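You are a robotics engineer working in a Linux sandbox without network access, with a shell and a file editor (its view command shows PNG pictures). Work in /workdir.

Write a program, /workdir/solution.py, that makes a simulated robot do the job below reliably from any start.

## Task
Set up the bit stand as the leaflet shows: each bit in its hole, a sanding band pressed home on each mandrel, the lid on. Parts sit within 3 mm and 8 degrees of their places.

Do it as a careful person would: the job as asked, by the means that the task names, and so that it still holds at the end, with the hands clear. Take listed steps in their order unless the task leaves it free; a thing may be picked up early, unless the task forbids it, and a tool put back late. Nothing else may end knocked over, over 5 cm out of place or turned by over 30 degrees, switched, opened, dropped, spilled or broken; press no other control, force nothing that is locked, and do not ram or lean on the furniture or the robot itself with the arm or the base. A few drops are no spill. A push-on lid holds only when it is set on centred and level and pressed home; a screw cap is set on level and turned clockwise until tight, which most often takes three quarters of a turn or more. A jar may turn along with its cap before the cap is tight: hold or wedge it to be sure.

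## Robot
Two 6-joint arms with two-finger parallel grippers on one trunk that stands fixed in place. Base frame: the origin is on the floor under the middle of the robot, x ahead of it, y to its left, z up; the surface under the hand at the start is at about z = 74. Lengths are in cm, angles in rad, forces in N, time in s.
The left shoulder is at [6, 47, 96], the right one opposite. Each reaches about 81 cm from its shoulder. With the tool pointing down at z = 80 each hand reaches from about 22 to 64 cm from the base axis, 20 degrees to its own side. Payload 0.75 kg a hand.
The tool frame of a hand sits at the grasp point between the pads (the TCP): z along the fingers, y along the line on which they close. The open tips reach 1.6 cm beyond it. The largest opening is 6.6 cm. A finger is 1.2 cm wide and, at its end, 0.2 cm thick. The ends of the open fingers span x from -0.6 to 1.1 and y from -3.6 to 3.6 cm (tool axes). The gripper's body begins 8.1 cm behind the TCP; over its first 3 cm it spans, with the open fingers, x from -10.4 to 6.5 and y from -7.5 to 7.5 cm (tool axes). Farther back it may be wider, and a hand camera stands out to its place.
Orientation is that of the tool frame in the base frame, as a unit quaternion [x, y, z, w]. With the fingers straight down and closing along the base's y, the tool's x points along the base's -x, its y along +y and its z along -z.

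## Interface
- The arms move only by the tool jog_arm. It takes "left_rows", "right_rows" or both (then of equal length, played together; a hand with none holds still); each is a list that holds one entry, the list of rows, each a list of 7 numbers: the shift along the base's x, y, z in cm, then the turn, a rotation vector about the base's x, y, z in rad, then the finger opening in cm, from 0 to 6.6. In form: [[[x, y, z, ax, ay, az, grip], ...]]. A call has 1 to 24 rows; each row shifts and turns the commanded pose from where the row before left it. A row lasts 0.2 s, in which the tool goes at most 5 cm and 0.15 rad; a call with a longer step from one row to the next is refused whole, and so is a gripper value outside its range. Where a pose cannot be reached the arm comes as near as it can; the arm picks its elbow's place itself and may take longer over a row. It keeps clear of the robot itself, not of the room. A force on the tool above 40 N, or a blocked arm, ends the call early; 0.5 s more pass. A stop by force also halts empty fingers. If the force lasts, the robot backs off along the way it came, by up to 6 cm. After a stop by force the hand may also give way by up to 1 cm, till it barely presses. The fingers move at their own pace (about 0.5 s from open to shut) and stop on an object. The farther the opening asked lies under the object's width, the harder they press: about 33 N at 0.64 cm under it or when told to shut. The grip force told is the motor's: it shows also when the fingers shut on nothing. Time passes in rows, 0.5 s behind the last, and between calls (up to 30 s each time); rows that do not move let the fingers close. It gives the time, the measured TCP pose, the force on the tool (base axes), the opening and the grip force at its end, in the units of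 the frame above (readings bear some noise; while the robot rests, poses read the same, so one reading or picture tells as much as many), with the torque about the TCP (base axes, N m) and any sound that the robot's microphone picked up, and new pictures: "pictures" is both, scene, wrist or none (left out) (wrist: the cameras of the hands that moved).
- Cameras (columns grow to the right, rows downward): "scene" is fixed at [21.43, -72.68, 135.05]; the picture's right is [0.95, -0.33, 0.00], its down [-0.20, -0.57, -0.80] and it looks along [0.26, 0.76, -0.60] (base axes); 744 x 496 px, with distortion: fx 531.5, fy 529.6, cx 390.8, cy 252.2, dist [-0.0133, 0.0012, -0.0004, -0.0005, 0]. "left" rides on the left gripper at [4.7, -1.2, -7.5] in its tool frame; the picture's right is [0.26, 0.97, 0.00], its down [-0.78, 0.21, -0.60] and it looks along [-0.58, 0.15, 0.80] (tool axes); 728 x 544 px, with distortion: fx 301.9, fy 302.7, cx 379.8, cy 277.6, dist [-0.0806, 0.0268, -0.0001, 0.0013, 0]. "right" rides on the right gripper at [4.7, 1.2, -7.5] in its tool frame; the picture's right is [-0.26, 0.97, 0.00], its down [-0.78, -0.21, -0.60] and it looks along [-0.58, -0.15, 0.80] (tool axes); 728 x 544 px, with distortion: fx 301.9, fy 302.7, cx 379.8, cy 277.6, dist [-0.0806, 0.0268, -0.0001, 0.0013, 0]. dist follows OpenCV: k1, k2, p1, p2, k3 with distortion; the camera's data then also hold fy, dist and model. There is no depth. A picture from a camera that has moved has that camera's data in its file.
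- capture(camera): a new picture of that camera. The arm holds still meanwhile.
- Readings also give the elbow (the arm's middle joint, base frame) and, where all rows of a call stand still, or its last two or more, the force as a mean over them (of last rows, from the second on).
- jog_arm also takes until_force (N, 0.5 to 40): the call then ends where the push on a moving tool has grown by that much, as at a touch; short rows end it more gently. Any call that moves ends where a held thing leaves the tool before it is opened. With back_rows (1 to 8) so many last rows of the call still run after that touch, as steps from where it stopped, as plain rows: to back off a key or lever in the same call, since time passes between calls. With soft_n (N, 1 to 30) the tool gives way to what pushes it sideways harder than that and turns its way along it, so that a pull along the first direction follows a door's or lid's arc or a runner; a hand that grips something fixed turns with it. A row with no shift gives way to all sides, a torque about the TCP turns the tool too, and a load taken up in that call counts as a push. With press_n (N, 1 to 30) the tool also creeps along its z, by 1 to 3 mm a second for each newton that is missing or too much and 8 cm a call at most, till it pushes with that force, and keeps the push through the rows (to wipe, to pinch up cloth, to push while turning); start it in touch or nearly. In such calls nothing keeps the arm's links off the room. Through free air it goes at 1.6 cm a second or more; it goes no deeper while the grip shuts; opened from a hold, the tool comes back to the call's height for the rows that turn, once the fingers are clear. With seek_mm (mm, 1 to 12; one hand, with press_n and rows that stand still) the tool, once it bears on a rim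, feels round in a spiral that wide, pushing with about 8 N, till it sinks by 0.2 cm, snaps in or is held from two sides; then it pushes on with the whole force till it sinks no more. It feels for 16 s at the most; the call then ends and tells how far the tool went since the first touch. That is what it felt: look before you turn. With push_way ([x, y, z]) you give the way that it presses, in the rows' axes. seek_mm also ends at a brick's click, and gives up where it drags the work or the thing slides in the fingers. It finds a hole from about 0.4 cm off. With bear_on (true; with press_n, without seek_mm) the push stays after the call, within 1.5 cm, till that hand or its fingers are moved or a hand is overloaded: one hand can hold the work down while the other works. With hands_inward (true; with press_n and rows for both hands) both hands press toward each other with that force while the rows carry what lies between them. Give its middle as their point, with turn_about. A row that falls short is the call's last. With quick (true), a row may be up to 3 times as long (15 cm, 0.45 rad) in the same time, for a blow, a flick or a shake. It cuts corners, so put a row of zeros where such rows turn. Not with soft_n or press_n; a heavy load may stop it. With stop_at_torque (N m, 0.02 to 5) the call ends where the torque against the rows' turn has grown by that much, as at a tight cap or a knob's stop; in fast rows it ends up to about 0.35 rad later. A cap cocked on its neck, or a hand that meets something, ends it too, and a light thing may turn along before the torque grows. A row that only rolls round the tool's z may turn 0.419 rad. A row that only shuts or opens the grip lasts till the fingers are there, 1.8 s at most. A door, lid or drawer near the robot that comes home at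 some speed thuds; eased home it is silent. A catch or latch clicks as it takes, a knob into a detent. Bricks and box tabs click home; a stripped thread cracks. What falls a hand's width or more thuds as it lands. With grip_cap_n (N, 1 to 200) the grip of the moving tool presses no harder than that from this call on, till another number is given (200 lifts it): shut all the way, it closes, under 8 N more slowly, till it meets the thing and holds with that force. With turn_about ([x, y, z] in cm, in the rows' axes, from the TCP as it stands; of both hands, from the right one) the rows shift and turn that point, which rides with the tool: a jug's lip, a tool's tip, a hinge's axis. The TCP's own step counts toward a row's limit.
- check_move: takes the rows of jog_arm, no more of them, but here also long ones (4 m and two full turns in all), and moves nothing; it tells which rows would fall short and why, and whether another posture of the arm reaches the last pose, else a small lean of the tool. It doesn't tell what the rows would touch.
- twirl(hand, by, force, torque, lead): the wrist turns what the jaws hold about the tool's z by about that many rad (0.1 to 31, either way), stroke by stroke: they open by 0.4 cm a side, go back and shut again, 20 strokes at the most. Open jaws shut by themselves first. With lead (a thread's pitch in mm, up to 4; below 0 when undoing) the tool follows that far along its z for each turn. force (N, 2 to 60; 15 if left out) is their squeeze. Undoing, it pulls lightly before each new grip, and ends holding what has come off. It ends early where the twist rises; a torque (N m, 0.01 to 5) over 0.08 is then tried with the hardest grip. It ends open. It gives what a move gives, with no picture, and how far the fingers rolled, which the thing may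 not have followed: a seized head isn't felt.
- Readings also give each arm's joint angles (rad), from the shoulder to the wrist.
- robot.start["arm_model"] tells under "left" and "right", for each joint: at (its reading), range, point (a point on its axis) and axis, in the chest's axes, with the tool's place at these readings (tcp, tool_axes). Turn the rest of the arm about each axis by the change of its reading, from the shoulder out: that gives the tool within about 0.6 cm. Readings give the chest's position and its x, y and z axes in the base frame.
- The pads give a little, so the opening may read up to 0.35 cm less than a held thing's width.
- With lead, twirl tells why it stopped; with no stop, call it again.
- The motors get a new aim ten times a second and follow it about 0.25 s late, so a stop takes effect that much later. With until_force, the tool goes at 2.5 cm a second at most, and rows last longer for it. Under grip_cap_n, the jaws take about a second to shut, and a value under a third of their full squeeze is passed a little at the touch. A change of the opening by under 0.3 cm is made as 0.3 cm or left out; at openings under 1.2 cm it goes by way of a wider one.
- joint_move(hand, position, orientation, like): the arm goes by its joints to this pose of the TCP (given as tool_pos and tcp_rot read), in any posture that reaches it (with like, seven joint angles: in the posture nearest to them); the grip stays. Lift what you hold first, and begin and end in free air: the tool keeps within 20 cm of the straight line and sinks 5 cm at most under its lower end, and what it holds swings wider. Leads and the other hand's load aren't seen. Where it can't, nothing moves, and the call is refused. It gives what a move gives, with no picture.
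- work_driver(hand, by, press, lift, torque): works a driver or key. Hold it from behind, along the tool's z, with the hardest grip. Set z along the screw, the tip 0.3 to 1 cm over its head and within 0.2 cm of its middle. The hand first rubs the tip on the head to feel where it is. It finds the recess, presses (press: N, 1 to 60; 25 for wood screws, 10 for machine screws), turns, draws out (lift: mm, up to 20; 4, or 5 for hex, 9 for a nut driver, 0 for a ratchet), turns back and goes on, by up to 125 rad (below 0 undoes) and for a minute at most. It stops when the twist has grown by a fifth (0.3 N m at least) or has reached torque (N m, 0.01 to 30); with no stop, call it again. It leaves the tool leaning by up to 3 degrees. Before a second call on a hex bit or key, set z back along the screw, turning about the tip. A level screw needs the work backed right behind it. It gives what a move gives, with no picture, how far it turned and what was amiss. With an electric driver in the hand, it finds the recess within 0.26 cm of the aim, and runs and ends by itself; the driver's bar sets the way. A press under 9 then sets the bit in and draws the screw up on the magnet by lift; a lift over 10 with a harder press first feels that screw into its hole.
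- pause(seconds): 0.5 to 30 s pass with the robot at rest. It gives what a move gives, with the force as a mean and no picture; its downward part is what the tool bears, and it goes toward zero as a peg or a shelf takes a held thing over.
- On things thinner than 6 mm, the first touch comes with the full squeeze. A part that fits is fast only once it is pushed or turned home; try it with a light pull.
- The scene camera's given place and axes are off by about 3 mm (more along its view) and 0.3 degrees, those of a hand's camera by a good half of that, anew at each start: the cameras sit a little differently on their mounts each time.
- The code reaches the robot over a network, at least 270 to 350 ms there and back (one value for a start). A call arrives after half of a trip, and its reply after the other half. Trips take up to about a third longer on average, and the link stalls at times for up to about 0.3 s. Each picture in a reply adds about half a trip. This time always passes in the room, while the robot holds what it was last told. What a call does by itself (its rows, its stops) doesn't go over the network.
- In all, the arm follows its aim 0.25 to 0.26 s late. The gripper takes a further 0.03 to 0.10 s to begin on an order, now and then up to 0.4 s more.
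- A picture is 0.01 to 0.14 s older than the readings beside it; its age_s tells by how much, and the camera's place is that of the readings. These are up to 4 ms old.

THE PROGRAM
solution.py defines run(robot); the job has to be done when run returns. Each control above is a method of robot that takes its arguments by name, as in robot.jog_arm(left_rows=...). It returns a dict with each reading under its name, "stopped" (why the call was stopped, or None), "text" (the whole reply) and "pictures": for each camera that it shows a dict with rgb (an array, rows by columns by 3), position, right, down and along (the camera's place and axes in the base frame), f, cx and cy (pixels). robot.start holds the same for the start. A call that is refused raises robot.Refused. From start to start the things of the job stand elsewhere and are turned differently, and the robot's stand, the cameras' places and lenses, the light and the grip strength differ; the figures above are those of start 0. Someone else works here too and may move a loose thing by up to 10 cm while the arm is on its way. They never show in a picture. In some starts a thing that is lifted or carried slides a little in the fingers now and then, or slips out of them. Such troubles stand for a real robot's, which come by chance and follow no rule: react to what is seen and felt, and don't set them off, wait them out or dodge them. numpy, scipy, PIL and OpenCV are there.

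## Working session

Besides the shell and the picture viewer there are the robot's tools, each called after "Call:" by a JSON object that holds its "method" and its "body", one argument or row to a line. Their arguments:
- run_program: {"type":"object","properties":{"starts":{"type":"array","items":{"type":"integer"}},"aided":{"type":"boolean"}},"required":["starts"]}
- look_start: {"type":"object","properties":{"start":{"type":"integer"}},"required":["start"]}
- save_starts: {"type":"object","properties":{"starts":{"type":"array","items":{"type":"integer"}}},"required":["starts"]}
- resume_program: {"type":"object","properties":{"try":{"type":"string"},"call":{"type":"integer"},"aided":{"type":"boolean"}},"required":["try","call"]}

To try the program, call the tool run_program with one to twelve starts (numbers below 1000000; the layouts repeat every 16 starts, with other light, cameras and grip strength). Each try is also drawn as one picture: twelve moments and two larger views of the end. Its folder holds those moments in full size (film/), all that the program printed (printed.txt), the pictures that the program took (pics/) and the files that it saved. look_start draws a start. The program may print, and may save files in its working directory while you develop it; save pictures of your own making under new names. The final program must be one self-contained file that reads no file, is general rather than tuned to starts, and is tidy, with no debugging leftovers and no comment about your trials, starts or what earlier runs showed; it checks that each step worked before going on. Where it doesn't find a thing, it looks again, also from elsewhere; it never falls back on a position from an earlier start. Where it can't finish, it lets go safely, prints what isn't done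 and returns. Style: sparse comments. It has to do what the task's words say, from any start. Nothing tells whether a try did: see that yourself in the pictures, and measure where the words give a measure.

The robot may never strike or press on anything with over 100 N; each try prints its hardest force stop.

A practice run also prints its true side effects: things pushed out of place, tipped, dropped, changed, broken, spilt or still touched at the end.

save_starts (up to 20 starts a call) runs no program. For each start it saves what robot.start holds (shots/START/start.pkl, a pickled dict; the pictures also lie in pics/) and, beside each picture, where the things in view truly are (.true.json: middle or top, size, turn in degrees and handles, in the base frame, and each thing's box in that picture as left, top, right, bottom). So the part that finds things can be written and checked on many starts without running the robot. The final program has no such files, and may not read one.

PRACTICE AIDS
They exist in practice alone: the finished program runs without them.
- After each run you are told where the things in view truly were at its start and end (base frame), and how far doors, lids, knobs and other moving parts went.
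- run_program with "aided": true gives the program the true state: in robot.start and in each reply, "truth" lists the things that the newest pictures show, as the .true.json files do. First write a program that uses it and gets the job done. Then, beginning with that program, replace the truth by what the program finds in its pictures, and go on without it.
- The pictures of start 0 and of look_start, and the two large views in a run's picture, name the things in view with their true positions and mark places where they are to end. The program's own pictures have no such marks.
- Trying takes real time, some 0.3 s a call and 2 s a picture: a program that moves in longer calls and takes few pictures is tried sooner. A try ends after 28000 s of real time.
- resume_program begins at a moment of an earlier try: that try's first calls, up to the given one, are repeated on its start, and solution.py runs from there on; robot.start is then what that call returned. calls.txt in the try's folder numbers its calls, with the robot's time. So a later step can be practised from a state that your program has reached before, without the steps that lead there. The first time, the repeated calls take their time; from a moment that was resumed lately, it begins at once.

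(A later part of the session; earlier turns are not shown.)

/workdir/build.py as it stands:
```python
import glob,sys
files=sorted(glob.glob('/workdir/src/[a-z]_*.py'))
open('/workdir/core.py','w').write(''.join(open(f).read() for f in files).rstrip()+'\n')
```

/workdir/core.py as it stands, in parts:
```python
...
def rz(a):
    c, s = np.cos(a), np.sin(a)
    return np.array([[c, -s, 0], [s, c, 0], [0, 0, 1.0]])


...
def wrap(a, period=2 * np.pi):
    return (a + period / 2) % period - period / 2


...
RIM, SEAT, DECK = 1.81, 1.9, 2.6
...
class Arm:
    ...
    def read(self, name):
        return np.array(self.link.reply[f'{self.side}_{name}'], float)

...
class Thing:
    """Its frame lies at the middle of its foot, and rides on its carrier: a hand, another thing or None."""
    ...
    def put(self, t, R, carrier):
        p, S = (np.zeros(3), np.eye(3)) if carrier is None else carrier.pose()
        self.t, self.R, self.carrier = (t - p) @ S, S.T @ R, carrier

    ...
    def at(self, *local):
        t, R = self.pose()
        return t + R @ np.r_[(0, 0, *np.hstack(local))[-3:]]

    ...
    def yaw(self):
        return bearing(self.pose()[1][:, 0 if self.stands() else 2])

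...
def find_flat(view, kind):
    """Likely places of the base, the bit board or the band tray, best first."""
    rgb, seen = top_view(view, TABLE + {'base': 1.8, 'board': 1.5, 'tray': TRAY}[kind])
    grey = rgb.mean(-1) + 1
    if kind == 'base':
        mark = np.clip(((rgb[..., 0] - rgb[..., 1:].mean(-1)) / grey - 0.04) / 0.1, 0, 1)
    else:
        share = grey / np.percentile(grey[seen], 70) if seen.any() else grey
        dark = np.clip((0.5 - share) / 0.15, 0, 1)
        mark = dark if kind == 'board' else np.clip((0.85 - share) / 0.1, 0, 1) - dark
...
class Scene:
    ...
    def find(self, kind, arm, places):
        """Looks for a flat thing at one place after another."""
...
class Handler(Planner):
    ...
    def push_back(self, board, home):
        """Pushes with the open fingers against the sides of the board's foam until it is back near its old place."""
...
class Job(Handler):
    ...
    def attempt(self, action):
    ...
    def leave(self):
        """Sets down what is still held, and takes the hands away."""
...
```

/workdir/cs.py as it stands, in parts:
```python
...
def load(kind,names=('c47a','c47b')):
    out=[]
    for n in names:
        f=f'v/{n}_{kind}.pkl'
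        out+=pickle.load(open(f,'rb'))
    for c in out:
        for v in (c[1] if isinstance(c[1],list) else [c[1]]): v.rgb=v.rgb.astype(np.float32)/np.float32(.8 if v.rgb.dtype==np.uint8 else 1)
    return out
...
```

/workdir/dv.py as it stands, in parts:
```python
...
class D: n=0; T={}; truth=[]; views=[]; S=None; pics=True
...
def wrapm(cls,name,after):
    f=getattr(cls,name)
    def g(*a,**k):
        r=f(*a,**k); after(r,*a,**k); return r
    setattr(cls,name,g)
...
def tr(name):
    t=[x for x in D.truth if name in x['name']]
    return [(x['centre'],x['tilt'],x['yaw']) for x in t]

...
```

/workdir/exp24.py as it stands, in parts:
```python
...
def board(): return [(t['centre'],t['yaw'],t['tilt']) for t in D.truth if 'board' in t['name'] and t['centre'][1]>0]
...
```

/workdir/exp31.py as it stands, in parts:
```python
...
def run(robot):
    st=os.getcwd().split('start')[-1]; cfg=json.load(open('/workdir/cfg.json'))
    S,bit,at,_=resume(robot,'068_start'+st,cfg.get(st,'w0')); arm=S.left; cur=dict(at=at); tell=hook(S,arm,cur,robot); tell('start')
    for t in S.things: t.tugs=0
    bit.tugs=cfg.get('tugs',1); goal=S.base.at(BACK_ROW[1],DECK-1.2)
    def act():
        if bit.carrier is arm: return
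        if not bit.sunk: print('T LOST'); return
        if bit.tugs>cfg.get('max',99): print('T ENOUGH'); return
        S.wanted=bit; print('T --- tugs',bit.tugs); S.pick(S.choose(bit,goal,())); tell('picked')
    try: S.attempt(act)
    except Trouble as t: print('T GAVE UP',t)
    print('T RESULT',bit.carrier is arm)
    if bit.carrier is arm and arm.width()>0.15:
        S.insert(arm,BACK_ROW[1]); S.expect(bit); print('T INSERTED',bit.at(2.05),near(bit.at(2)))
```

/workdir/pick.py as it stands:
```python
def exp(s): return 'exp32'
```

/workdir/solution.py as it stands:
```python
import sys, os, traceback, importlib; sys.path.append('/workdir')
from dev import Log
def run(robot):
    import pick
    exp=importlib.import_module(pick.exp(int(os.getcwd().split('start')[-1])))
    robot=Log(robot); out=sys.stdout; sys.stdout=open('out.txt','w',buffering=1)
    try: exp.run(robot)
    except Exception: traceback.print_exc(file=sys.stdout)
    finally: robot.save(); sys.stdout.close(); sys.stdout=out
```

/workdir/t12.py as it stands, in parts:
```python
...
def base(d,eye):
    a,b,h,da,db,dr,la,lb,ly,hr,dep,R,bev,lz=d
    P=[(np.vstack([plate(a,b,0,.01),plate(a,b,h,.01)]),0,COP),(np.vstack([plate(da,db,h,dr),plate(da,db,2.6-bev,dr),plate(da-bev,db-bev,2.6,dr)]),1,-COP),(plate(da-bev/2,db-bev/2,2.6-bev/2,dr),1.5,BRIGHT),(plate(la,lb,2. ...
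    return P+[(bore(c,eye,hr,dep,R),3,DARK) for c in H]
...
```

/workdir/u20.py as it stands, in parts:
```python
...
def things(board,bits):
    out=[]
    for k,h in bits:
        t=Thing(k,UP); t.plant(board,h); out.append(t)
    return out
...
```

```bash
cd /workdir; for s in 0 1 5 6; do echo == $s; grep -E '^T |Trying|Error|STOP' runs/083_start$s/out.txt; done
```

```text
== 0
T HOME [41.95 25.07 74.  ] 72
T board [7.1  1.85 0.  ] 16 [([49.1, 26.8, 75.2], 0, -92.0)] call 81
T travel [56.09 25.66 80.15] [ 0. -0. -1.]
T travel [46.73 29.38 94.29] [ 0.14 -0.06 -0.99]
T board [-0.02  5.47  0.  ] 2 [([42.9, 29.2, 75.2], 0, -106.0)] call 103
T travel [44.29 38.66 80.15] [-0. -0. -1.]
T travel [39.59 32.98 94.29] [ 0.14 -0.06 -0.99]
T board [-0.58  0.75  0.  ] -2 [([41.4, 25.7, 75.2], 0, -110.0)] call 126
T OK
T HOME [49.05 26.92 74.  ] 88
T travel [39.32 28.51 94.29] [ 0.13 -0.08 -0.99]
T board [-7.7  -1.07  0.  ] -18 [([41.4, 25.7, 75.2], 0, -110.0)] call 128
T travel [34.81 27.1  80.15] [ 0. -0. -1.]
T travel [39.3  28.53 94.29] [ 0.13 -0.08 -0.99]
T board [-0.06 -1.36  0.  ] -1 [([49.0, 25.4, 75.2], 0, -93.0)] call 148
T OK
T HOME [51.77 23.98 74.  ] 55
T travel [46.74 28.07 94.29] [ 0.13 -0.07 -0.99]
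T board [-2.81  1.59  0.  ] 32 [([49.0, 25.4, 75.2], 0, -93.0)] call 150
T travel [41.46 28.61 80.15] [ 0. -0. -1.]
T travel [46.7  28.09 94.29] [ 0.13 -0.07 -0.99]
T board [ 0.84 -0.86  0.  ] 23 [([52.6, 23.0, 75.2], 0, -102.0)] call 171
T travel [59.54 19.91 80.19] [ 0.16 -0.11 -0.98]
T travel [50.38 25.66 94.29] [ 0.13 -0.07 -0.99]
T board [-1.46  0.66  0.  ] 16 [([50.3, 24.5, 75.2], 0, -109.0)] call 195
T travel [44.52 27.56 80.15] [ 0. -0. -1.]
T travel [48.06 27.17 94.29] [ 0.13 -0.07 -0.99]
T board [ 0.51 -0.35  0.  ] 11 [([52.3, 23.5, 75.2], 0, -114.0)] call 216
T OK
T travel [27. 32. 99.] [ 0.09 -0.04 -1.  ]
== 1
T HOME [41.71 31.91 74.  ] 128
T board [ 8.01 -0.01  0.  ] -31 [([50.4, 32.1, 75.2], 0, -84.0)] call 77
T travel [56.93 35.26 80.15] [-0. -0. -1.]
T travel [47.24 33.78 94.04] [ 0.14 -0.05 -0.99]
T board [ 3.26 -4.01  0.  ] -14 [([45.7, 28.1, 75.2], 0, -67.0)] call 100
T travel [49.46 19.17 80.15] [ 0. -0. -1.]
T travel [42.73 30.07 94.04] [ 0.13 -0.07 -0.99]
T board [-1.07  0.39  0.  ] -11 [([41.4, 32.5, 75.2], 0, -63.0)] call 121
T OK
T HOME [49.71 31.93 74.  ] 97
T travel [38.28 34.35 94.04] [ 0.14 -0.06 -0.99]
T board [-9.06  0.36  0.  ] 20 [([41.4, 32.5, 75.2], 0, -63.0)] call 123
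T travel [33.98 30.31 80.15] [ 0.  0. -1.]
T travel [38.3  34.34 94.04] [ 0.14 -0.06 -0.99]
T board [0.57 1.01 0.  ] 7 [([50.9, 33.1, 75.2], 0, -77.0)] call 143
T OK
T HOME [53.42 30.44 74.  ] 128
T travel [47.75 34.75 94.04] [ 0.14 -0.05 -0.99]
T board [-3.19  2.47  0.  ] -24 [([50.9, 33.1, 75.2], 0, -77.0)] call 145
T travel [43.72 29.64 80.15] [ 0.  0. -1.]
T travel [47.7  34.73 94.04] [ 0.14 -0.05 -0.99]
T board [-2.07  2.86  0.  ] -19 [([52.0, 33.5, 75.2], 0, -72.0)] call 166
T travel [47.7  41.93 80.15] [ 0. -0. -1.]
T travel [48.79 35.08 94.04] [ 0.14 -0.04 -0.99]
T board [ 1.1  -0.01  0.  ] -17 [([55.1, 30.6, 75.2], 0, -70.0)] call 185
T travel [60.35 33.62 80.15] [-0. -0. -1.]
T travel [52.03 32.3  94.04] [ 0.14 -0.05 -0.99]
T board [-0.6  -0.86  0.  ] -14 [([53.6, 29.8, 75.2], 0, -67.0)] call 212
T travel [47.38 26.46 80.15] [ 0.  0. -1.]
T travel [50.38 31.52 94.04] [ 0.14 -0.05 -0.99]
T board [ 0.32 -0.53  0.  ] -11 [([54.4, 30.1, 75.2], 0, -64.0)] call 231
T OK
T travel [27. 32. 99.] [ 0.09 -0.04 -1.  ]
== 5
T HOME [46.91 23.07 74.  ] 121
T board [3.52 3.56 0.  ] -21 [([50.6, 26.3, 75.2], 0, -81.0)] call 75
T travel [57.   29.13 80.15] [-0. -0. -1.]
T travel [48.31 29.03 93.87] [ 0.14 -0.06 -0.99]
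T board [-0.43  0.8   0.  ] -6 [([46.6, 23.6, 75.2], 0, -65.0)] call 99
T OK
T HOME [50.42 26.66 74.  ] 100
T travel [44.59 26.44 93.87] [ 0.13 -0.07 -0.99]
T board [-3.94 -2.82  0.  ] 16 [([46.6, 23.6, 75.2], 0, -65.0)] call 101
T travel [40.35 21.86 80.15] [ 0.  0. -1.]
T travel [44.58 26.42 93.87] [ 0.13 -0.07 -0.99]
T board [ 0.67 -2.73  0.  ] 7 [([51.1, 23.7, 75.2], 0, -74.0)] call 122
T travel [53.46 14.97 80.18] [ 0.02 -0.1  -1.  ]
T travel [49.07 26.42 93.87] [ 0.13 -0.07 -0.99]
T board [ 0.25 -0.07  0.  ] 1 [([50.8, 26.3, 75.2], 0, -80.0)] call 146
T OK
T HOME [51.81 34.17 74.  ] 85
T travel [48.55 28.99 93.87] [ 0.14 -0.06 -0.99]
T board [-1.12 -7.58  0.  ] 15 [([50.8, 26.3, 75.2], 0, -80.0)] call 148
T travel [51.8  17.46 80.15] [ 0.  0. -1.]
T travel [48.57 28.98 93.87] [ 0.14 -0.06 -0.99]
T board [-0.49 -1.63  0.  ] 20 [([51.4, 32.3, 75.2], 0, -76.0)] call 173
T travel [44.47 31.99 80.15] [ 0. -0. -1.]
T travel [48.93 34.66 93.87] [ 0.14 -0.05 -0.99]
T board [ 1.03 -1.85  0.  ] 17 [([52.9, 32.0, 75.2], 0, -78.0)] call 195
T travel [59.82 32.71 80.19] [ 0.2  -0.02 -0.98]
T travel [50.43 34.43 93.87] [ 0.14 -0.04 -0.99]
T board [-1.4  -1.61  0.  ] 13 [([50.6, 32.3, 75.2], 0, -82.0)] call 220
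T travel [44.27 32.32 80.15] [ 0. -0. -1.]
T travel [48.03 34.7  93.87] [ 0.14 -0.05 -0.99]
T board [ 0.45 -2.09  0.  ] 8 [([52.3, 31.8, 75.2], 0, -87.0)] call 242
T OK
T travel [27. 32. 99.] [ 0.09 -0.04 -1.  ]
== 6
T HOME [41.3  26.94 74.  ] 88
T board [7.99 0.39 0.  ] 11 [([49.4, 27.1, 75.2], 0, -81.0)] call 81
T travel [55.85 27.78 80.15] [ 0. -0. -1.]
T travel [47.12 29.75 94.39] [ 0.14 -0.06 -0.99]
T board [-0.25  0.98  0.  ] -0 [([41.2, 27.8, 75.2], 0, -92.0)] call 105
T OK
T HOME [49.26 27.35 74.  ] 99
T travel [39.06 30.48 94.39] [ 0.13 -0.07 -0.99]
T board [-8.16  0.57  0.  ] -11 [([41.2, 27.8, 75.2], 0, -92.0)] call 107
T travel [35.18 27.65 80.15] [ 0.  0. -1.]
T travel [39.11 30.48 94.39] [ 0.13 -0.07 -0.99]
T board [-0.68  1.53  0.  ] -1 [([48.5, 28.7, 75.2], 0, -82.0)] call 127
T OK
T HOME [52.59 31.78 74.  ] 90
T travel [46.35 31.24 94.39] [ 0.14 -0.06 -0.99]
T board [-4.04 -2.94  0.  ] 7 [([48.5, 28.7, 75.2], 0, -82.0)] call 129
T travel [43.1  28.36 80.15] [ 0.  0. -1.]
T travel [46.32 31.21 94.39] [ 0.14 -0.06 -0.99]
T board [ 0.39 -3.34  0.  ] -0 [([52.9, 28.3, 75.2], 0, -90.0)] call 150
T travel [52.98 20.06 80.15] [-0.  0. -1.]
T travel [50.69 30.75 94.39] [ 0.14 -0.05 -0.99]
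T board [ 0.13 -0.72  0.  ] -1 [([52.8, 30.9, 75.2], 0, -91.0)] call 176
T OK
T travel [27. 32. 99.] [ 0.09 -0.04 -1.  ]
```

```bash
cd /workdir && cat > exp33.py <<'E'
from dv import *
def run(robot):
    D.pics=False; robot.save=lambda:None
    row=[[[0,0,0,0,0,0,6.6]]*4]
    robot.start=robot.jog_arm(left_rows=row,right_rows=row,pictures='wrist')
    S=D.S=Job(robot)
    for a in S.arms: a.aim_R=Rotation.from_quat(a.read('tcp_rot')).as_matrix()
    S.attempt(S.calibrate); print('T base',S.base.t,tr('base'))
    S.find('board', S.left, [(51, 31), (48, 22), (48, 40), (44, 31), (56, 31)]); S.surveyed=True
    S.things.append(Thing('lid',S.base.at(SEAT),S.base.R,S.base))
    import json; c=json.load(open('/workdir/cfg.json'))
    home=copy.copy(S.board); home.put(np.r_[c['home'],74],rz(S.board.yaw()+wrap(np.radians(c['yaw'])-S.board.yaw(),np.pi)),None)
    wrapm(Scene,'refind',lambda r,S,th,arm:th.kind=='board' and print('T board',(th.t-home.t),'%.0f'%np.degrees(wrap(th.yaw()-home.yaw())),tr('bit board'),'call',len(robot.log)))
    try: S.attempt(lambda:S.push_back(S.board,home)); print('T OK')
    except Trouble as t: print('T FAIL',t)
    S.leave()
E
echo "def exp(s): return 'exp33'" > pick.py; python - <<'E'
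import json,glob
for s in (13,29,45,61,77,93,109):
    for f in glob.glob(f'/workdir/shots/{s}/pics/*scene.true.json'):
        T=json.load(open(f)); T=T if isinstance(T,list) else T.get('things',T)
        print(s,[(t['centre'],t['yaw']) for t in T if t['name']=='bit board'])
E
```

```text
13 [([52.0, 26.6, 75.2], -86.0)]
```

Call:
{"method": "save_starts", "body": {
  "starts": [109]
}}

```text
shots/109: start.pkl, pics/000_scene.true.json, pics/000_right.true.json, pics/000_left.true.json
```

```bash
cd /workdir && echo '{"home":[52.0,26.6],"yaw":-86}' > cfg.json
```

```text
(no output)
```

Call:
{"method": "resume_program", "body": {
  "try": "082_start109",
  "call": 2614,
  "aided": true
}}

```text
start 109: the program ran to its end; ended at 4363 s after 116 calls; force stops 0; side effects: none; picture: runs/085_start109/film.png
truly, at the start (base frame, cm): bit stand base middle [48.9, 5.2, 75.3], turned 37.0 degrees; ceramic flame bit middle [54.2, 25.0, 77.1], turned -86.0 degrees; carbide barrel bit middle [49.6, 31.8, 77.0], turned -86.0 degrees; silicone polisher bit middle [50.4, 21.1, 77.2], turned -86.0 degrees; nylon brush bit middle [53.8, 28.6, 77.1], turned -86.0 degrees; band mandrel middle [49.9, 28.2, 77.0], turned -86.0 degrees; band mandrel middle [50.2, 24.7, 77.0], turned -86.0 degrees; band mandrel middle [53.6, 32.1, 77.0], turned -86.0 degrees; band mandrel middle [54.5, 21.4, 77.0], turned -86.0 degrees; bit stand lid middle [55.2, -33.1, 77.7], turned 103.0 degrees; brown sanding band middle [50.2, -7.3, 74.4], turned 3.0 degrees; yellow sanding band middle [33.1, -17.7, 74.4], turned 8.0 degrees; pink sanding band middle [60.4, -8.6, 74.4], turned 17.0 degrees; blue sanding band middle [36.5, -36.0, 74.4], turned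 -180.0 degrees; bit board middle [52.0, 26.6, 75.2], turned -86.0 degrees; band board middle [52.6, -27.9, 74.6], turned -94.0 degrees
truly, at the end (base frame, cm): bit stand base middle [48.9, 5.2, 75.3], turned 37.0 degrees; bit stand lid middle [48.9, 5.3, 78.8], turned -143.0 degrees; yellow sanding band middle [46.4, 5.6, 78.3], turned 127.0 degrees; bit board middle [52.3, 25.5, 75.2], turned -67.0 degrees; band board middle [52.6, -27.9, 74.6], turned -94.0 degrees
```

```bash
cd /workdir; grep -E '^T |Trying|Error|STOP' runs/085_start109/out.txt
```

```text
T base [48.88  5.21 74.  ] [([48.9, 5.2, 75.3], 0, 37.0)]
T board [-9.12 -1.13  0.  ] 24 [([43.0, 25.4, 75.2], 0, -62.0)] call 92
T board [ 0.38 -1.14  0.  ] 19 [([52.3, 25.5, 75.2], 0, -67.0)] call 115
T OK
```

```bash
cd /workdir && python build.py && cp core.py solution.py && cp core.py cores/core086.py && python -m pyflakes solution.py 2>/dev/null; python -c "import ast;ast.parse(open('solution.py').read())"; diff cores/core082.py solution.py | head -90
```

```text
891a892
> PEDESTAL = [0, 0, 1, 0, 18.2, 70, 85]
901a903,907
> def over_table(point):
>     """Whether a point lies over the table's free part, rather than on the robot's stand or the leaflet."""
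>     return PEDESTAL[4] < point[0] < FAR + (3 if abs(point[1] - 5) < 33 else 12) and abs(point[1]) < SIDE
> 
> 
1111,1112c1117,1118
< SEARCH = [(42, 8), (57, 10), (42, -6), (57, -6), (40, -22), (55, -22), (40, -38), (55, -38), (40, 24), (40, 40), (58, 24), (58, 42)]
< PEDESTAL = [0, 0, 1, 0, 18.2, 70, 85]
---
> SEARCH = [(42, 8), (57, 10), (42, -6), (57, -6), (40, -22), (55, -22), (40, -38), (55, -38), (40, 24), (40, 40), (58, 24), (58, 42),
>           (27, -24), (27, -4), (27, 16)]
1347c1353
<                 if NEAR - 3 < point[0] < FAR + 3 and abs(point[1]) < SIDE and norm(point - view.o) < 50:
---
>                 if over_table(point) and norm(point - view.o) < 50:
1363c1369
<             for way in (yaw, yaw + np.pi) if NEAR - 4 < point[0] < FAR and self.margin(point) > 0 else ():
---
>             for way in (yaw, yaw + np.pi) if over_table(point) and self.margin(point) > 0 else ():
2023a2030,2057
>     def push_back(self, board, home):
>         """Pushes with the open fingers against the sides of the board's foam until it is back near its old place."""
>         arm = self.left
>         for _ in range(6):
>             self.refind(board, arm)
>             corners = slab(7.2, 3.4, [0]) @ board.R.T + board.t - home.t
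>             sides = [(rz(quarter * np.pi / 2)[:, 0], half) for quarter, half in ((1, 3.4), (3, 3.4), (0, 7.2), (2, 7.2))]
>             strays = [(normal, half) for normal, half in sides if (corners @ home.R @ normal).max() > half + 2.5]
>             if not strays:
>                 return
>             normal, half = strays[0]
>             way, start = -home.R @ normal, board.at(half * normal + 1.6 * UP)
>             behind = 1.5 - (corners @ way).min()
>             start, length = start - way * (behind + (start - home.t) @ way), behind - half
>             arm.grip, blocks = 5.4, self.blocks()
>             stances = [stance(bearing(way) + back, tilt) for back in (0, np.pi) for tilt in np.arange(0, 0.7, 0.1)]
>             options = [(min(arm.ease(start + move - R @ TIP, R) for move in (0, 4 * UP, length * way)), R) for R in stances
>                        if self.room(start - R @ TIP, R, arm.grip, blocks) > 0]
>             ease, R = max(options, key=lambda c: c[0] - self.whim(), default=(0, None))
>             if ease <= 0:
>                 break
>             self.travel(arm, start + 3 * UP - R @ TIP, R)
>             if arm.sink(TIP, start, step=0.3):
>                 arm.shift(length * way)
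>                 arm.shift(-1.5 * way)
>             arm.lift(4)
>         raise Trouble('the board does not go back to its place')
> 
2034c2068,2069
<         self.done, self.checked, self.fast, self.wanted = {}, set(), set(), None
---
>         self.done, self.checked, self.fast = {}, set(), set()
>         self.wanted = self.home = None
2188a2224,2225
>         if self.home is None and any(t.tugs for t in self.things):  # tugging at a bit may drag the board along
>             self.home = copy.copy(self.board)
2220c2257,2259
<                 return
---
>                 break
>         if self.home:
>             self.attempt(lambda: self.push_back(self.board, self.home))
```

Call:
{"method": "run_program", "body": {
  "starts": [110,111,112,113,114,115,116,117,118,119,120,121]
}}

```text
start 110: the program ran to its end; ended at 3099 s after 2112 calls; force stops 0; side effects: none; picture: runs/086_start110/film.png
truly, at the start (base frame, cm): bit stand base middle [48.9, 0.5, 75.3], turned 7.0 degrees; ceramic flame bit middle [51.1, 24.6, 77.1], turned -90.0 degrees; carbide barrel bit middle [47.1, 31.9, 77.0], turned -90.0 degrees; silicone polisher bit middle [47.0, 21.1, 77.2], turned -90.0 degrees; nylon brush bit middle [51.0, 28.3, 77.1], turned -90.0 degrees; band mandrel middle [47.1, 28.3, 77.0], turned -90.0 degrees; band mandrel middle [47.1, 24.7, 77.0], turned -90.0 degrees; band mandrel middle [51.1, 31.8, 77.0], turned -90.0 degrees; band mandrel middle [51.1, 21.0, 77.0], turned -90.0 degrees; bit stand lid middle [53.7, -26.8, 77.7], turned -89.0 degrees; brown sanding band middle [48.0, -10.4, 74.4], turned -33.0 degrees; pink sanding band middle [39.7, -14.9, 74.4], turned 84.0 degrees; blue sanding band middle [42.1,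 -11.9, 74.4], turned -117.0 degrees; band board middle [50.7, -26.9, 74.6], turned -89.0 degrees; bit board middle [49.1, 26.4, 75.2], turned -90.0 degrees
truly, at the end (base frame, cm): bit stand base middle [48.9, 0.5, 75.3], turned 7.0 degrees; ceramic flame bit middle [44.1, -1.9, 77.1], turned -151.0 degrees; carbide barrel bit middle [47.4, -1.4, 77.0], turned -62.0 degrees; silicone polisher bit middle [50.7, -0.9, 77.2], turned -143.0 degrees; nylon brush bit middle [54.2, -0.6, 77.1], turned -149.0 degrees; band mandrel middle [46.9, 2.0, 77.0], turned -137.0 degrees; band mandrel middle [43.6, 1.5, 77.0], turned -150.0 degrees; band mandrel middle [53.7, 2.8, 77.0], turned -143.0 degrees; band mandrel middle [50.3, 2.4, 77.0], turned -138.0 degrees; bit stand lid middle [49.0, 0.6, 78.8], turned 7.0 degrees; brown sanding band middle [43.6, 1.4, 78.3], turned 75.0 degrees; yellow sanding band middle [46.9, 2.0, 78.3], turned -14.0 degrees; pink sanding band middle [50.3, 2.5, 78.3], turned -9.0 degrees; blue sanding band middle [53.6, 2.7, 78.3], turned 153.0 degrees; bit board middle [49.1, 26.5, 75.2], turned -91.0 degrees; band board middle [50.7, -26.9, 74.6], turned -89.0 degrees
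Trying again: the mandrel came up with the yellow band.
The bit stand is set up.

start 111: the program ran to its end; ended at 3522 s after 2353 calls; force stops 0; side effects: none; picture: runs/086_start111/film.png
truly, at the start (base frame, cm): bit stand base middle [51.1, 8.8, 75.3], turned -124.0 degrees; ceramic flame bit middle [53.0, 30.0, 77.1], turned -92.0 degrees; carbide barrel bit middle [49.2, 37.3, 77.0], turned -92.0 degrees; silicone polisher bit middle [48.8, 26.5, 77.2], turned -92.0 degrees; nylon brush bit middle [53.1, 33.6, 77.1], turned -92.0 degrees; band mandrel middle [49.1, 33.7, 77.0], turned -92.0 degrees; band mandrel middle [49.0, 30.1, 77.0], turned -92.0 degrees; band mandrel middle [53.2, 37.2, 77.0], turned -92.0 degrees; band mandrel middle [52.9, 26.4, 77.0], turned -92.0 degrees; bit stand lid middle [48.0, -20.3, 77.7], turned 15.0 degrees; brown sanding band middle [47.9, -3.3, 74.4], turned -78.0 degrees; yellow sanding band middle [32.5, -31.6, 74.4], turned -58.0 degrees; pink sanding band middle [46.0, -7.0, 74.4], turned 72.0 degrees; blue sanding band middle [51.7, -40.1, 74.4], turned -135.0 degrees; bit board middle [51.1, 31.8, 75.2], turned -92.0 degrees; band board middle [49.1, -22.3, 74.6], turned -90.0 degrees
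truly, at the end (base frame, cm): bit stand base middle [51.0, 8.8, 75.3], turned -124.0 degrees; ceramic flame bit middle [52.5, 13.9, 77.1], turned -124.0 degrees; carbide barrel bit middle [50.6, 11.2, 77.0], turned -126.0 degrees; silicone polisher bit middle [48.7, 8.3, 77.2], turned -143.0 degrees; nylon brush bit middle [46.8, 5.5, 77.1], turned -134.0 degrees; band mandrel middle [53.4, 9.3, 77.0], turned -139.0 degrees; band mandrel middle [55.3, 12.1, 77.0], turned -120.0 degrees; band mandrel middle [49.5, 3.6, 77.0], turned -130.0 degrees; band mandrel middle [51.5, 6.5, 77.0], turned -116.0 degrees; bit stand lid middle [51.0, 8.9, 78.8], turned 56.0 degrees; brown sanding band middle [55.2, 12.2, 78.3], turned 102.0 degrees; yellow sanding band middle [53.3, 9.4, 78.3], turned -24.0 degrees; pink sanding band middle [51.5, 6.6, 78.3], turned 46.0 degrees; blue sanding band middle [49.5, 3.6, 78.3], turned 121.0 degrees; bit board middle [51.6, 31.7, 75.2], turned -93.0 degrees; band board middle [49.1, -22.3, 74.6], turned -90.0 degrees
Trying again: the mandrel came up with the yellow band.
The bit stand is set up.

start 112: the program ran to its end; ended at 3461 s after 2342 calls; force stops 0; side effects: none; picture: runs/086_start112/film.png
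truly, at the start (base frame, cm): bit stand base middle [51.6, 4.8, 75.3], turned 120.0 degrees; ceramic flame bit middle [51.1, 24.9, 77.1], turned -92.0 degrees; silicone polisher bit middle [46.9, 21.5, 77.2], turned -92.0 degrees; nylon brush bit middle [51.1, 28.5, 77.1], turned -92.0 degrees; band mandrel middle [47.2, 28.6, 77.0], turned -92.0 degrees; band mandrel middle [47.1, 25.0, 77.0], turned -92.0 degrees; band mandrel middle [50.9, 21.3, 77.0], turned -92.0 degrees; bit stand lid middle [49.9, -31.1, 77.7], turned -84.0 degrees; brown sanding band middle [47.4, -9.2, 74.4], turned -19.0 degrees; yellow sanding band middle [56.0, -18.5, 74.4], turned 22.0 degrees; pink sanding band middle [39.5, -38.1, 75.2], turned 148.0 degrees; blue sanding band middle [63.1, -10.9, 74.4], turned -5.0 degrees; bit board middle [49.1, 26.8, 75.2], turned -92.0 degrees; band board middle [46.9, -31.4, 74.6], turned -84.0 degrees
truly, at the end (base frame, cm): bit stand base middle [51.6, 4.8, 75.3], turned 120.0 degrees; ceramic flame bit middle [55.7, 1.2, 77.1], turned -145.0 degrees; carbide barrel bit middle [53.9, 4.2, 77.0], turned -57.0 degrees; silicone polisher bit middle [52.1, 7.1, 77.2], turned -141.0 degrees; nylon brush bit middle [50.4, 10.1, 77.1], turned -129.0 degrees; band mandrel middle [50.9, 2.5, 77.0], turned -139.0 degrees; band mandrel middle [52.7, -0.5, 77.0], turned -148.0 degrees; band mandrel middle [47.5, 8.2, 77.0], turned -147.0 degrees; band mandrel middle [49.3, 5.4, 77.0], turned -111.0 degrees; bit stand lid middle [51.5, 4.8, 78.8], turned -60.0 degrees; brown sanding band middle [52.8, -0.6, 78.3], turned 131.0 degrees; yellow sanding band middle [50.9, 2.5, 78.3], turned 110.0 degrees; pink sanding band middle [49.3, 5.5, 78.3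], turned 158.0 degrees; blue sanding band middle [47.5, 8.2, 78.3], turned 132.0 degrees; band board middle [46.9, -31.4, 74.6], turned -84.0 degrees; bit board middle [49.5, 26.6, 75.2], turned -94.0 degrees
The bit stand is set up.

start 113: the program ran to its end; ended at 2618 s after 1730 calls; force stops 0; side effects: none; picture: runs/086_start113/film.png
truly, at the start (base frame, cm): bit stand base middle [45.7, 3.4, 75.3], turned 119.0 degrees; ceramic flame bit middle [52.6, 30.5, 77.1], turned -84.0 degrees; silicone polisher bit middle [49.0, 26.5, 77.2], turned -84.0 degrees; nylon brush bit middle [52.2, 34.1, 77.1], turned -84.0 degrees; band mandrel middle [48.2, 33.6, 77.0], turned -84.0 degrees; band mandrel middle [48.6, 30.0, 77.0], turned -84.0 degrees; band mandrel middle [53.0, 26.9, 77.0], turned -84.0 degrees; bit stand lid middle [53.6, -24.8, 77.7], turned 74.0 degrees; brown sanding band middle [57.4, -7.4, 74.4], turned 48.0 degrees; yellow sanding band middle [45.9, -9.4, 74.4], turned 26.0 degrees; pink sanding band middle [33.9, -7.6, 74.4], turned -2.0 degrees; blue sanding band middle [30.9, -34.3, 74.4], turned -70.0 degrees; bit board middle [50.4, 32.0, 75.2], turned -84.0 degrees; band board middle [51.0, -21.8, 74.6], turned -90.0 degrees
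truly, at the end (base frame, cm): bit stand base middle [45.7, 3.4, 75.3], turned 119.0 degrees; carbide barrel bit middle [48.1, 2.7, 77.0], turned -134.0 degrees; silicone polisher bit middle [46.4, 5.7, 77.1], turned -141.0 degrees; nylon brush bit middle [44.8, 8.7, 77.1], turned -128.0 degrees; band mandrel middle [45.0, 1.1, 77.0], turned -125.0 degrees; band mandrel middle [46.7, -1.9, 77.0], turned -145.0 degrees; band mandrel middle [41.7, 7.1, 77.0], turned -145.0 degrees; band mandrel middle [43.4, 4.0, 77.0], turned -128.0 degrees; bit stand lid middle [45.8, 3.5, 78.8], turned 119.0 degrees; brown sanding band middle [46.6, -1.9, 78.3], turned 106.0 degrees; yellow sanding band middle [45.0, 1.0, 78.3], turned 97.0 degrees; pink sanding band middle [43.4, 4.0, 78.3], turned 133.0 degrees; blue sanding band middle [41.7, 7.1, 78.3], turned -18.0 degrees; bit board middle [50.4, 32.0, 75.2], turned -84.0 degrees; band board middle [51.0, -21.8, 74.6], turned -90.0 degrees
The bit stand is set up.

start 114: the program ran to its end; ended at 4088 s after 2709 calls; force stops 2, the hardest at 40 N; side effects: none; picture: runs/086_start114/film.png
truly, at the start (base frame, cm): bit stand base middle [53.4, 8.6, 75.3], turned -123.0 degrees; ceramic flame bit middle [56.7, 31.0, 77.1], turned -91.0 degrees; carbide barrel bit middle [52.8, 38.3, 77.0], turned -91.0 degrees; silicone polisher bit middle [52.6, 27.5, 77.2], turned -91.0 degrees; nylon brush bit middle [56.7, 34.6, 77.1], turned -91.0 degrees; band mandrel middle [52.8, 34.7, 77.0], turned -91.0 degrees; band mandrel middle [52.7, 31.1, 77.0], turned -91.0 degrees; band mandrel middle [56.8, 38.2, 77.0], turned -91.0 degrees; band mandrel middle [56.6, 27.4, 77.0], turned -91.0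 degrees; bit stand lid middle [60.1, -15.4, 77.7], turned 64.0 degrees; brown sanding band middle [39.1, -13.8, 74.4], turned -52.0 degrees; yellow sanding band middle [48.4, -38.5, 74.4], turned -68.0 degrees; pink sanding band middle [48.7, -18.6, 75.2], turned 170.0 degrees; blue sanding band middle [36.2, -7.1, 74.4], turned 115.0 degrees; bit board middle [54.7, 32.8, 75.2], turned -91.0 degrees; band board middle [56.0, -21.8, 74.6], turned -90.0 degrees
truly, at the end (base frame, cm): bit stand base middle [53.4, 8.7, 75.3], turned -123.0 degrees; ceramic flame bit middle [54.7, 13.9, 77.1], turned -121.0 degrees; carbide barrel bit middle [52.9, 11.0, 77.0], turned -122.0 degrees; silicone polisher bit middle [51.1, 8.1, 77.2], turned -134.0 degrees; nylon brush bit middle [49.2, 5.3, 77.1], turned -130.0 degrees; band mandrel middle [55.7, 9.2, 77.0], turned -137.0 degrees; band mandrel middle [57.5, 12.0, 77.0], turned -137.0 degrees; band mandrel middle [53.8, 6.3, 77.0], turned -142.0 degrees; bit stand lid middle [53.4, 8.7, 78.8], turned 58.0 degrees; brown sanding band middle [57.5, 12.0, 78.3], turned 160.0 degrees; yellow sanding band middle [55.6, 9.2, 78.3], turned 89.0 degrees; pink sanding band middle [53.8, 6.3, 78.3], turned -18.0 degrees; blue sanding band middle [52.1, 3.6, 78.3], turned 31.0 degrees; bit board middle [55.2, 32.6, 75.2], turned -89.0 degrees; band board middle [56.0, -21.8, 74.6], turned -90.0 degrees
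Trying again: the fingers got no good hold of the mandrel.
Trying again: the brown band is not where it was.
Trying again: the fingers got no good hold of the yellow band.
The bit stand is set up.

start 115: the program ran to its end; ended at 2906 s after 1930 calls; force stops 0; side effects: none; picture: runs/086_start115/film.png
truly, at the start (base frame, cm): bit stand base middle [50.9, 5.3, 75.3], turned -91.0 degrees; ceramic flame bit middle [52.2, 24.4, 77.1], turned -106.0 degrees; carbide barrel bit middle [50.4, 32.4, 77.0], turned -106.0 degrees; silicone polisher bit middle [47.4, 22.0, 77.2], turned -106.0 degrees; nylon brush bit middle [53.2, 27.9, 77.1], turned -106.0 degrees; band mandrel middle [49.4, 28.9, 77.0], turned -106.0 degrees; band mandrel middle [48.4, 25.4, 77.0], turned -106.0 degrees; band mandrel middle [54.2, 31.3, 77.0], turned -106.0 degrees; band mandrel middle [51.3, 20.9, 77.0], turned -106.0 degrees; bit stand lid middle [53.9, -20.9, 77.7], turned 61.0 degrees; brown sanding band middle [55.2, -40.5, 74.4], turned 70.0 degrees; yellow sanding band middle [41.3, 0.1, 74.4], turned -133.0 degrees; pink sanding band middle [44.5, -7.6, 74.4], turned -68.0 degrees; blue sanding band middle [50.3, -36.0, 74.4], turned 80.0 degrees; band board middle [50.1, -25.3, 74.6], turned -95.0 degrees; bit board middle [50.8, 26.6, 75.2], turned -106.0 degrees
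truly, at the end (base frame, cm): bit stand base middle [50.9, 5.3, 75.3], turned -91.0 degrees; ceramic flame bit middle [49.2, 10.4, 77.1], turned -128.0 degrees; carbide barrel bit middle [49.2, 7.0, 77.0], turned -127.0 degrees; silicone polisher bit middle [49.1, 3.6, 77.1], turned -125.0 degrees; nylon brush bit middle [49.1, 0.2, 77.1], turned -155.0 degrees; band mandrel middle [52.5, 7.0, 77.0], turned -132.0 degrees; band mandrel middle [52.7, 10.3, 77.0], turned -119.0 degrees; band mandrel middle [52.5, 3.5, 77.0], turned -146.0 degrees; bit stand lid middle [50.9, 5.3, 78.8], turned 89.0 degrees; brown sanding band middle [52.7, 10.3, 78.3], turned 73.0 degrees; yellow sanding band middle [52.5, 7.0, 78.3], turned 82.0 degrees; pink sanding band middle [52.4, 3.5, 78.3], turned 119.0 degrees; bit board middle [51.0, 26.6, 75.2], turned -107.0 degrees; band board middle [50.1, -25.3, 74.6], turned -95.0 degrees
Trying again: the brown band is not where it was.
The bit stand is set up.

start 116: the program ran to its end; ended at 2356 s after 1430 calls; force stops 1, the hardest at 40 N; side effects: none; picture: runs/086_start116/film.png
truly, at the start (base frame, cm): bit stand base middle [51.6, 6.6, 75.3], turned -157.0 degrees; ceramic flame bit middle [53.8, 29.4, 77.1], turned -104.0 degrees; carbide barrel bit middle [51.6, 37.3, 77.0], turned -104.0 degrees; silicone polisher bit middle [49.0, 26.9, 77.2], turned -104.0 degrees; nylon brush bit middle [54.6, 32.9, 77.1], turned -104.0 degrees; band mandrel middle [50.8, 33.8, 77.0], turned -104.0 degrees; band mandrel middle [49.9, 30.3, 77.0], turned -104.0 degrees; band mandrel middle [55.5, 36.3, 77.0], turned -104.0 degrees; band mandrel middle [52.9, 25.9, 77.0], turned -104.0 degrees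; bit stand lid middle [52.2, -27.1, 77.7], turned -91.0 degrees; brown sanding band middle [51.0, -6.4, 74.4], turned 117.0 degrees; yellow sanding band middle [47.1, -12.9, 74.4], turned -86.0 degrees; pink sanding band middle [32.2, -5.5, 74.4], turned -166.0 degrees; blue sanding band middle [36.6, -5.9, 74.4], turned -120.0 degrees; bit board middle [52.3, 31.6, 75.2], turned -104.0 degrees; band board middle [49.2, -27.1, 74.6], turned -91.0 degrees
truly, at the end (base frame, cm): bit stand base middle [51.6, 6.6, 75.3], turned -157.0 degrees; carbide barrel bit middle [51.4, 39.6, 77.0], turned -117.0 degrees; silicone polisher bit middle [46.8, 29.8, 77.1], turned -116.0 degrees; nylon brush bit middle [53.5, 34.6, 77.1], turned -116.0 degrees; band mandrel middle [57.1, 6.9, 77.0], turned -132.0 degrees; band mandrel middle [55.1, 37.8, 77.0], turned -117.0 degrees; band mandrel middle [51.9, 29.3, 76.8], turned -121.0 degrees; bit stand lid middle [52.2, -27.1, 77.7], turned -91.0 degrees; brown sanding band middle [51.0, -6.4, 74.4], turned 117.0 degrees; yellow sanding band middle [47.1, -12.9, 74.4], turned -86.0 degrees; pink sanding band middle [32.2, -5.5, 74.4], turned -166.0 degrees; blue sanding band middle [36.6, -5.9, 74.4], turned -120.0 degrees; bit board middle [50.9, 33.8, 75.2], turned -116.0 degrees; band board middle [49.2, -27.1, 74.6], turned -91.0 degrees
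Trying again: the fingers got no good hold of the mandrel.
Trying again: the fingers got no good hold of the mandrel.
Trying again: the fingers got no good hold of the mandrel.
Trying again: the fingers got no good hold of the mandrel.
Trying again: the mandrel is not where it was.
Trying again: the fingers got no good hold of the mandrel.
Trying again: the fingers got no good hold of the mandrel.
Trying again: the board has moved.
Trying again: the board came up with the mandrel.
Trying again: the fingers do not get round the mandrel.
Trying again: the fingers do not get round the mandrel.
Trying again: the mandrel is not where it was.
Trying again: the mandrel is not where it was.
Trying again: the fingers do not get round the mandrel.
Trying again: the fingers do not get round the mandrel.
Trying again: the fingers do not get round the mandrel.
Stopping: the fingers do not get round the mandrel.
Not done: mandrel, mandrel, brown, yellow, pink, blue, flame, carbide, polisher, brush, lid.

start 117: the program ran to its end; ended at 2978 s after 2010 calls; force stops 0; side effects: none; picture: runs/086_start117/film.png
truly, at the start (base frame, cm): bit stand base middle [48.2, 2.4, 75.3], turned -34.0 degrees; ceramic flame bit middle [52.9, 24.8, 77.1], turned -81.0 degrees; carbide barrel bit middle [47.7, 31.3, 77.0], turned -81.0 degrees; silicone polisher bit middle [49.5, 20.7, 77.2], turned -81.0 degrees; nylon brush bit middle [52.2, 28.4, 77.1], turned -81.0 degrees; band mandrel middle [48.3, 27.7, 77.0], turned -81.0 degrees; band mandrel middle [48.9, 24.2, 77.0], turned -81.0 degrees; band mandrel middle [51.7, 31.9, 77.0], turned -81.0 degrees; band mandrel middle [53.5, 21.3, 77.0], turned -81.0 degrees; bit stand lid middle [52.7, -32.0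, 77.7], turned -97.0 degrees; brown sanding band middle [35.3, -10.2, 74.4], turned 22.0 degrees; yellow sanding band middle [52.7, -19.7, 75.2], turned 103.0 degrees; pink sanding band middle [42.8, -21.1, 75.2], turned -142.0 degrees; blue sanding band middle [48.8, -11.1, 74.4], turned 46.0 degrees; bit board middle [50.6, 26.3, 75.2], turned -81.0 degrees; band board middle [48.8, -27.6, 74.6], turned -85.0 degrees
truly, at the end (base frame, cm): bit stand base middle [48.1, 2.3, 75.3], turned -34.0 degrees; ceramic flame bit middle [42.9, 3.9, 77.1], turned -128.0 degrees; carbide barrel bit middle [45.8, 1.9, 77.0], turned -145.0 degrees; silicone polisher bit middle [48.6, -0.1, 77.2], turned -127.0 degrees; nylon brush bit middle [51.4, -2.0, 77.1], turned -143.0 degrees; band mandrel middle [47.7, 4.7, 77.0], turned -126.0 degrees; band mandrel middle [44.9, 6.6, 77.0], turned -124.0 degrees; band mandrel middle [53.3, 0.8, 77.0], turned -180.0 degrees; band mandrel middle [50.5, 2.7, 77.0], turned -126.0 degrees; bit stand lid middle [48.1, 2.5, 78.8], turned -34.0 degrees; brown sanding band middle [44.9, 6.5, 78.3], turned 123.0 degrees; yellow sanding band middle [47.6, 4.6, 78.3], turned 61.0 degrees; pink sanding band middle [50.5, 2.7, 78.3], turned 163.0 degrees; blue sanding band middle [53.3, 0.8, 78.3], turned -15.0 degrees; band board middle [48.8, -27.6, 74.6], turned -85.0 degrees; bit board middle [50.6, 26.2, 75.2], turned -80.0 degrees
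Trying again: the yellow band is not where it was.
The bit stand is set up.

start 118: the program ran to its end; ended at 2984 s after 2067 calls; force stops 0; side effects: none; picture: runs/086_start118/film.png
truly, at the start (base frame, cm): bit stand base middle [48.1, 2.4, 75.3], turned 8.0 degrees; ceramic flame bit middle [51.6, 25.7, 77.1], turned -81.0 degrees; carbide barrel bit middle [46.6, 32.2, 77.0], turned -81.0 degrees; silicone polisher bit middle [48.2, 21.5, 77.2], turned -81.0 degrees; nylon brush bit middle [51.0, 29.3, 77.1], turned -81.0 degrees; band mandrel middle [47.1, 28.6, 77.0], turned -81.0 degrees; band mandrel middle [47.7, 25.1, 77.0], turned -81.0 degrees; band mandrel middle [50.5, 32.8, 77.0], turned -81.0 degrees; band mandrel middle [52.2, 22.1, 77.0], turned -81.0 degrees; bit stand lid middle [53.3, -26.4, 77.7], turned -88.0 degrees; brown sanding band middle [43.1, -39.6, 74.4], turned 111.0 degrees; yellow sanding band middle [47.0, -17.7, 75.2], turned -7.0 degrees; pink sanding band middle [43.2, -15.9, 74.6], turned -2.0 degrees; blue sanding band middle [51.4, -11.8, 74.4], turned 26.0 degrees; band board middle [50.3, -26.5, 74.6], turned -88.0 degrees; bit board middle [49.4, 27.2, 75.2], turned -81.0 degrees
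truly, at the end (base frame, cm): bit stand base middle [48.1, 2.4, 75.3], turned 8.0 degrees; ceramic flame bit middle [43.2, 0.1, 77.1], turned -131.0 degrees; carbide barrel bit middle [46.6, 0.5, 77.0], turned -146.0 degrees; silicone polisher bit middle [50.0, 0.9, 77.2], turned -130.0 degrees; nylon brush bit middle [53.4, 1.4, 77.1], turned -144.0 degrees; band mandrel middle [46.1, 3.9, 77.0], turned -125.0 degrees; band mandrel middle [42.8, 3.4, 77.0], turned -142.0 degrees; band mandrel middle [52.9, 4.9, 77.0], turned -143.0 degrees; band mandrel middle [49.5, 4.3, 77.0], turned -131.0 degrees; bit stand lid middle [48.1, 2.5, 78.8], turned 8.0 degrees; brown sanding band middle [42.7, 3.3, 78.3], turned 174.0 degrees; yellow sanding band middle [46.0, 3.9, 78.3], turned -18.0 degrees; pink sanding band middle [49.4, 4.3, 78.3], turned -27.0 degrees; blue sanding band middle [52.9, 4.9, 78.3], turned 165.0 degrees; bit board middle [49.3, 27.2, 75.2], turned -82.0 degrees; band board middle [50.3, -26.5, 74.6], turned -88.0 degrees
The bit stand is set up.

start 119: the program ran to its end; ended at 2525 s after 1736 calls; force stops 1, the hardest at 40 N; side effects: none; picture: runs/086_start119/film.png
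truly, at the start (base frame, cm): bit stand base middle [46.6, 13.7, 75.3], turned 139.0 degrees; ceramic flame bit middle [51.3, 33.9, 77.1], turned -97.0 degrees; carbide barrel bit middle [48.2, 41.5, 77.0], turned -97.0 degrees; silicone polisher bit middle [46.9, 30.8, 77.2], turned -97.0 degrees; nylon brush bit middle [51.7, 37.5, 77.1], turned -97.0 degrees; band mandrel middle [47.7, 37.9, 77.0], turned -97.0 degrees; band mandrel middle [47.3, 34.4, 77.0], turned -97.0 degrees; band mandrel middle [52.1, 41.1, 77.0], turned -97.0 degrees; band mandrel middle [50.9, 30.3, 77.0], turned -97.0 degrees; bit stand lid middle [53.4, -22.2, 77.7], turned -62.0 degrees; brown sanding band middle [58.0, 7.1, 74.4], turned -76.0 degrees; yellow sanding band middle [50.2, -1.1, 74.4], turned -91.0 degrees; pink sanding band middle [50.4, 1.8, 74.4], turned 8.0 degrees; blue sanding band middle [54.5, 0.7, 74.4], turned -159.0 degrees; band board middle [48.7, -17.1, 74.6], turned -92.0 degrees; bit board middle [49.5, 35.9, 75.2], turned -97.0 degrees
truly, at the end (base frame, cm): bit stand base middle [46.6, 13.7, 75.3], turned 139.0 degrees; carbide barrel bit middle [49.0, 13.8, 77.0], turned -126.0 degrees; silicone polisher bit middle [46.4, 16.1, 77.1], turned -119.0 degrees; nylon brush bit middle [43.9, 18.3, 77.1], turned -119.0 degrees; band mandrel middle [46.7, 11.3, 77.0], turned -116.0 degrees; band mandrel middle [49.3, 9.1, 77.0], turned -126.0 degrees; band mandrel middle [41.6, 15.8, 77.0], turned -128.0 degrees; band mandrel middle [44.2, 13.5, 77.0], turned -123.0 degrees; bit stand lid middle [46.6, 13.8, 78.8], turned -41.0 degrees; brown sanding band middle [49.3, 9.2, 78.3], turned 106.0 degrees; yellow sanding band middle [46.7, 11.4, 78.3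], turned 146.0 degrees; pink sanding band middle [44.1, 13.5, 78.3], turned 167.0 degrees; blue sanding band middle [41.6, 15.8, 78.3], turned 63.0 degrees; bit board middle [49.6, 35.9, 75.2], turned -97.0 degrees; band board middle [48.7, -17.1, 74.6], turned -92.0 degrees
Trying again: the fingers got no good hold of the blue band.
The bit stand is set up.

start 120: the program ran to its end; ended at 3141 s after 2129 calls; force stops 0; side effects: none; picture: runs/086_start120/film.png
truly, at the start (base frame, cm): bit stand base middle [51.9, 15.9, 75.3], turned 145.0 degrees; ceramic flame bit middle [55.1, 34.8, 77.1], turned -96.0 degrees; carbide barrel bit middle [51.8, 42.4, 77.0], turned -96.0 degrees; silicone polisher bit middle [50.7, 31.7, 77.2], turned -96.0 degrees; nylon brush bit middle [55.4, 38.4, 77.1], turned -96.0 degrees; band mandrel middle [51.4, 38.8, 77.0], turned -96.0 degrees; band mandrel middle [51.1, 35.2, 77.0], turned -96.0 degrees; band mandrel middle [55.8, 41.9, 77.0], turned -96.0 degrees; band mandrel middle [54.7, 31.2, 77.0], turned -96.0 degrees; bit stand lid middle [54.1, -13.8, 77.7], turned 71.0 degrees; brown sanding band middle [55.3, 4.1, 74.4], turned 74.0 degrees; yellow sanding band middle [43.3, -1.4, 74.4], turned 123.0 degrees; pink sanding band middle [46.0, -19.2, 75.2], turned -109.0 degrees; blue sanding band middle [49.8, 0.1, 74.4], turned -86.0 degrees; band board middle [51.0, -16.8, 74.6], turned -90.0 degrees; bit board middle [53.2, 36.8, 75.2], turned -96.0 degrees
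truly, at the end (base frame, cm): bit stand base middle [51.9, 15.9, 75.3], turned 145.0 degrees; ceramic flame bit middle [57.0, 14.4, 77.1], turned -112.0 degrees; carbide barrel bit middle [54.2, 16.3, 77.0], turned -120.0 degrees; silicone polisher bit middle [51.4, 18.3, 77.2], turned -111.0 degrees; nylon brush bit middle [48.7, 20.3, 77.1], turned -112.0 degrees; band mandrel middle [52.3, 13.6, 77.0], turned -123.0 degrees; band mandrel middle [55.0, 11.6, 77.0], turned -110.0 degrees; band mandrel middle [49.5, 15.5, 77.0], turned -137.0 degrees; bit stand lid middle [51.9, 15.8, 78.8], turned 145.0 degrees; brown sanding band middle [55.0, 11.7, 78.3], turned 9.0 degrees; yellow sanding band middle [52.3, 13.7, 78.3], turned 98.0 degrees; pink sanding band middle [49.5, 15.5, 78.3], turned 27.0 degrees; bit board middle [53.6, 36.8, 75.2], turned -95.0 degrees; band board middle [51.0, -16.8, 74.6], turned -90.0 degrees
The bit stand is set up.

start 121: the program ran to its end; ended at 4061 s after 2929 calls; force stops 0; side effects: none; picture: runs/086_start121/film.png
truly, at the start (base frame, cm): bit stand base middle [51.7, 1.0, 75.3], turned -164.0 degrees; ceramic flame bit middle [52.8, 24.9, 77.1], turned -92.0 degrees; carbide barrel bit middle [49.0, 32.2, 77.0], turned -92.0 degrees; silicone polisher bit middle [48.6, 21.4, 77.2], turned -92.0 degrees; nylon brush bit middle [52.9, 28.5, 77.1], turned -92.0 degrees; band mandrel middle [48.9, 28.6, 77.0], turned -92.0 degrees; band mandrel middle [48.8, 25.0, 77.0], turned -92.0 degrees; band mandrel middle [53.0, 32.1, 77.0], turned -92.0 degrees; band mandrel middle [52.7, 21.3, 77.0], turned -92.0 degrees; bit stand lid middle [53.6, -27.5, 77.7], turned -89.0 degrees;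 brown sanding band middle [60.0, -14.3, 74.4], turned 28.0 degrees; yellow sanding band middle [40.6, 16.8, 74.4], turned 99.0 degrees; pink sanding band middle [63.3, -33.2, 74.4], turned 139.0 degrees; blue sanding band middle [55.2, -8.6, 74.4], turned 145.0 degrees; band board middle [50.6, -27.5, 74.6], turned -89.0 degrees; bit board middle [50.8, 26.7, 75.2], turned -92.0 degrees
truly, at the end (base frame, cm): bit stand base middle [51.7, 1.0, 75.3], turned -164.0 degrees; ceramic flame bit middle [56.1, 4.1, 77.1], turned -127.0 degrees; carbide barrel bit middle [52.8, 3.1, 77.0], turned -150.0 degrees; silicone polisher bit middle [49.6, 2.2, 77.2], turned -128.0 degrees; nylon brush bit middle [46.3, 1.2, 77.1], turned -128.0 degrees; band mandrel middle [53.7, -0.1, 77.0], turned -140.0 degrees; band mandrel middle [57.0, 0.8, 77.0], turned -149.0 degrees; band mandrel middle [47.2, -2.0, 77.0], turned -159.0 degrees; band mandrel middle [50.4, -1.1, 77.0], turned -111.0 degrees; bit stand lid middle [51.6, 1.1, 78.8], turned 16.0 degrees; brown sanding band middle [57.0, 0.8, 78.3], turned -9.0 degrees; yellow sanding band middle [53.7, -0.1, 78.3], turned 120.0 degrees; pink sanding band middle [50.4, -1.2, 78.3], turned 32.0 degrees; blue sanding band middle [47.1, -2.1, 78.3], turned -41.0 degrees; bit board middle [51.0, 26.8, 75.2], turned -92.0 degrees; band board middle [50.6, -27.5, 74.6], turned -89.0 degrees
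The bit stand is set up.
```

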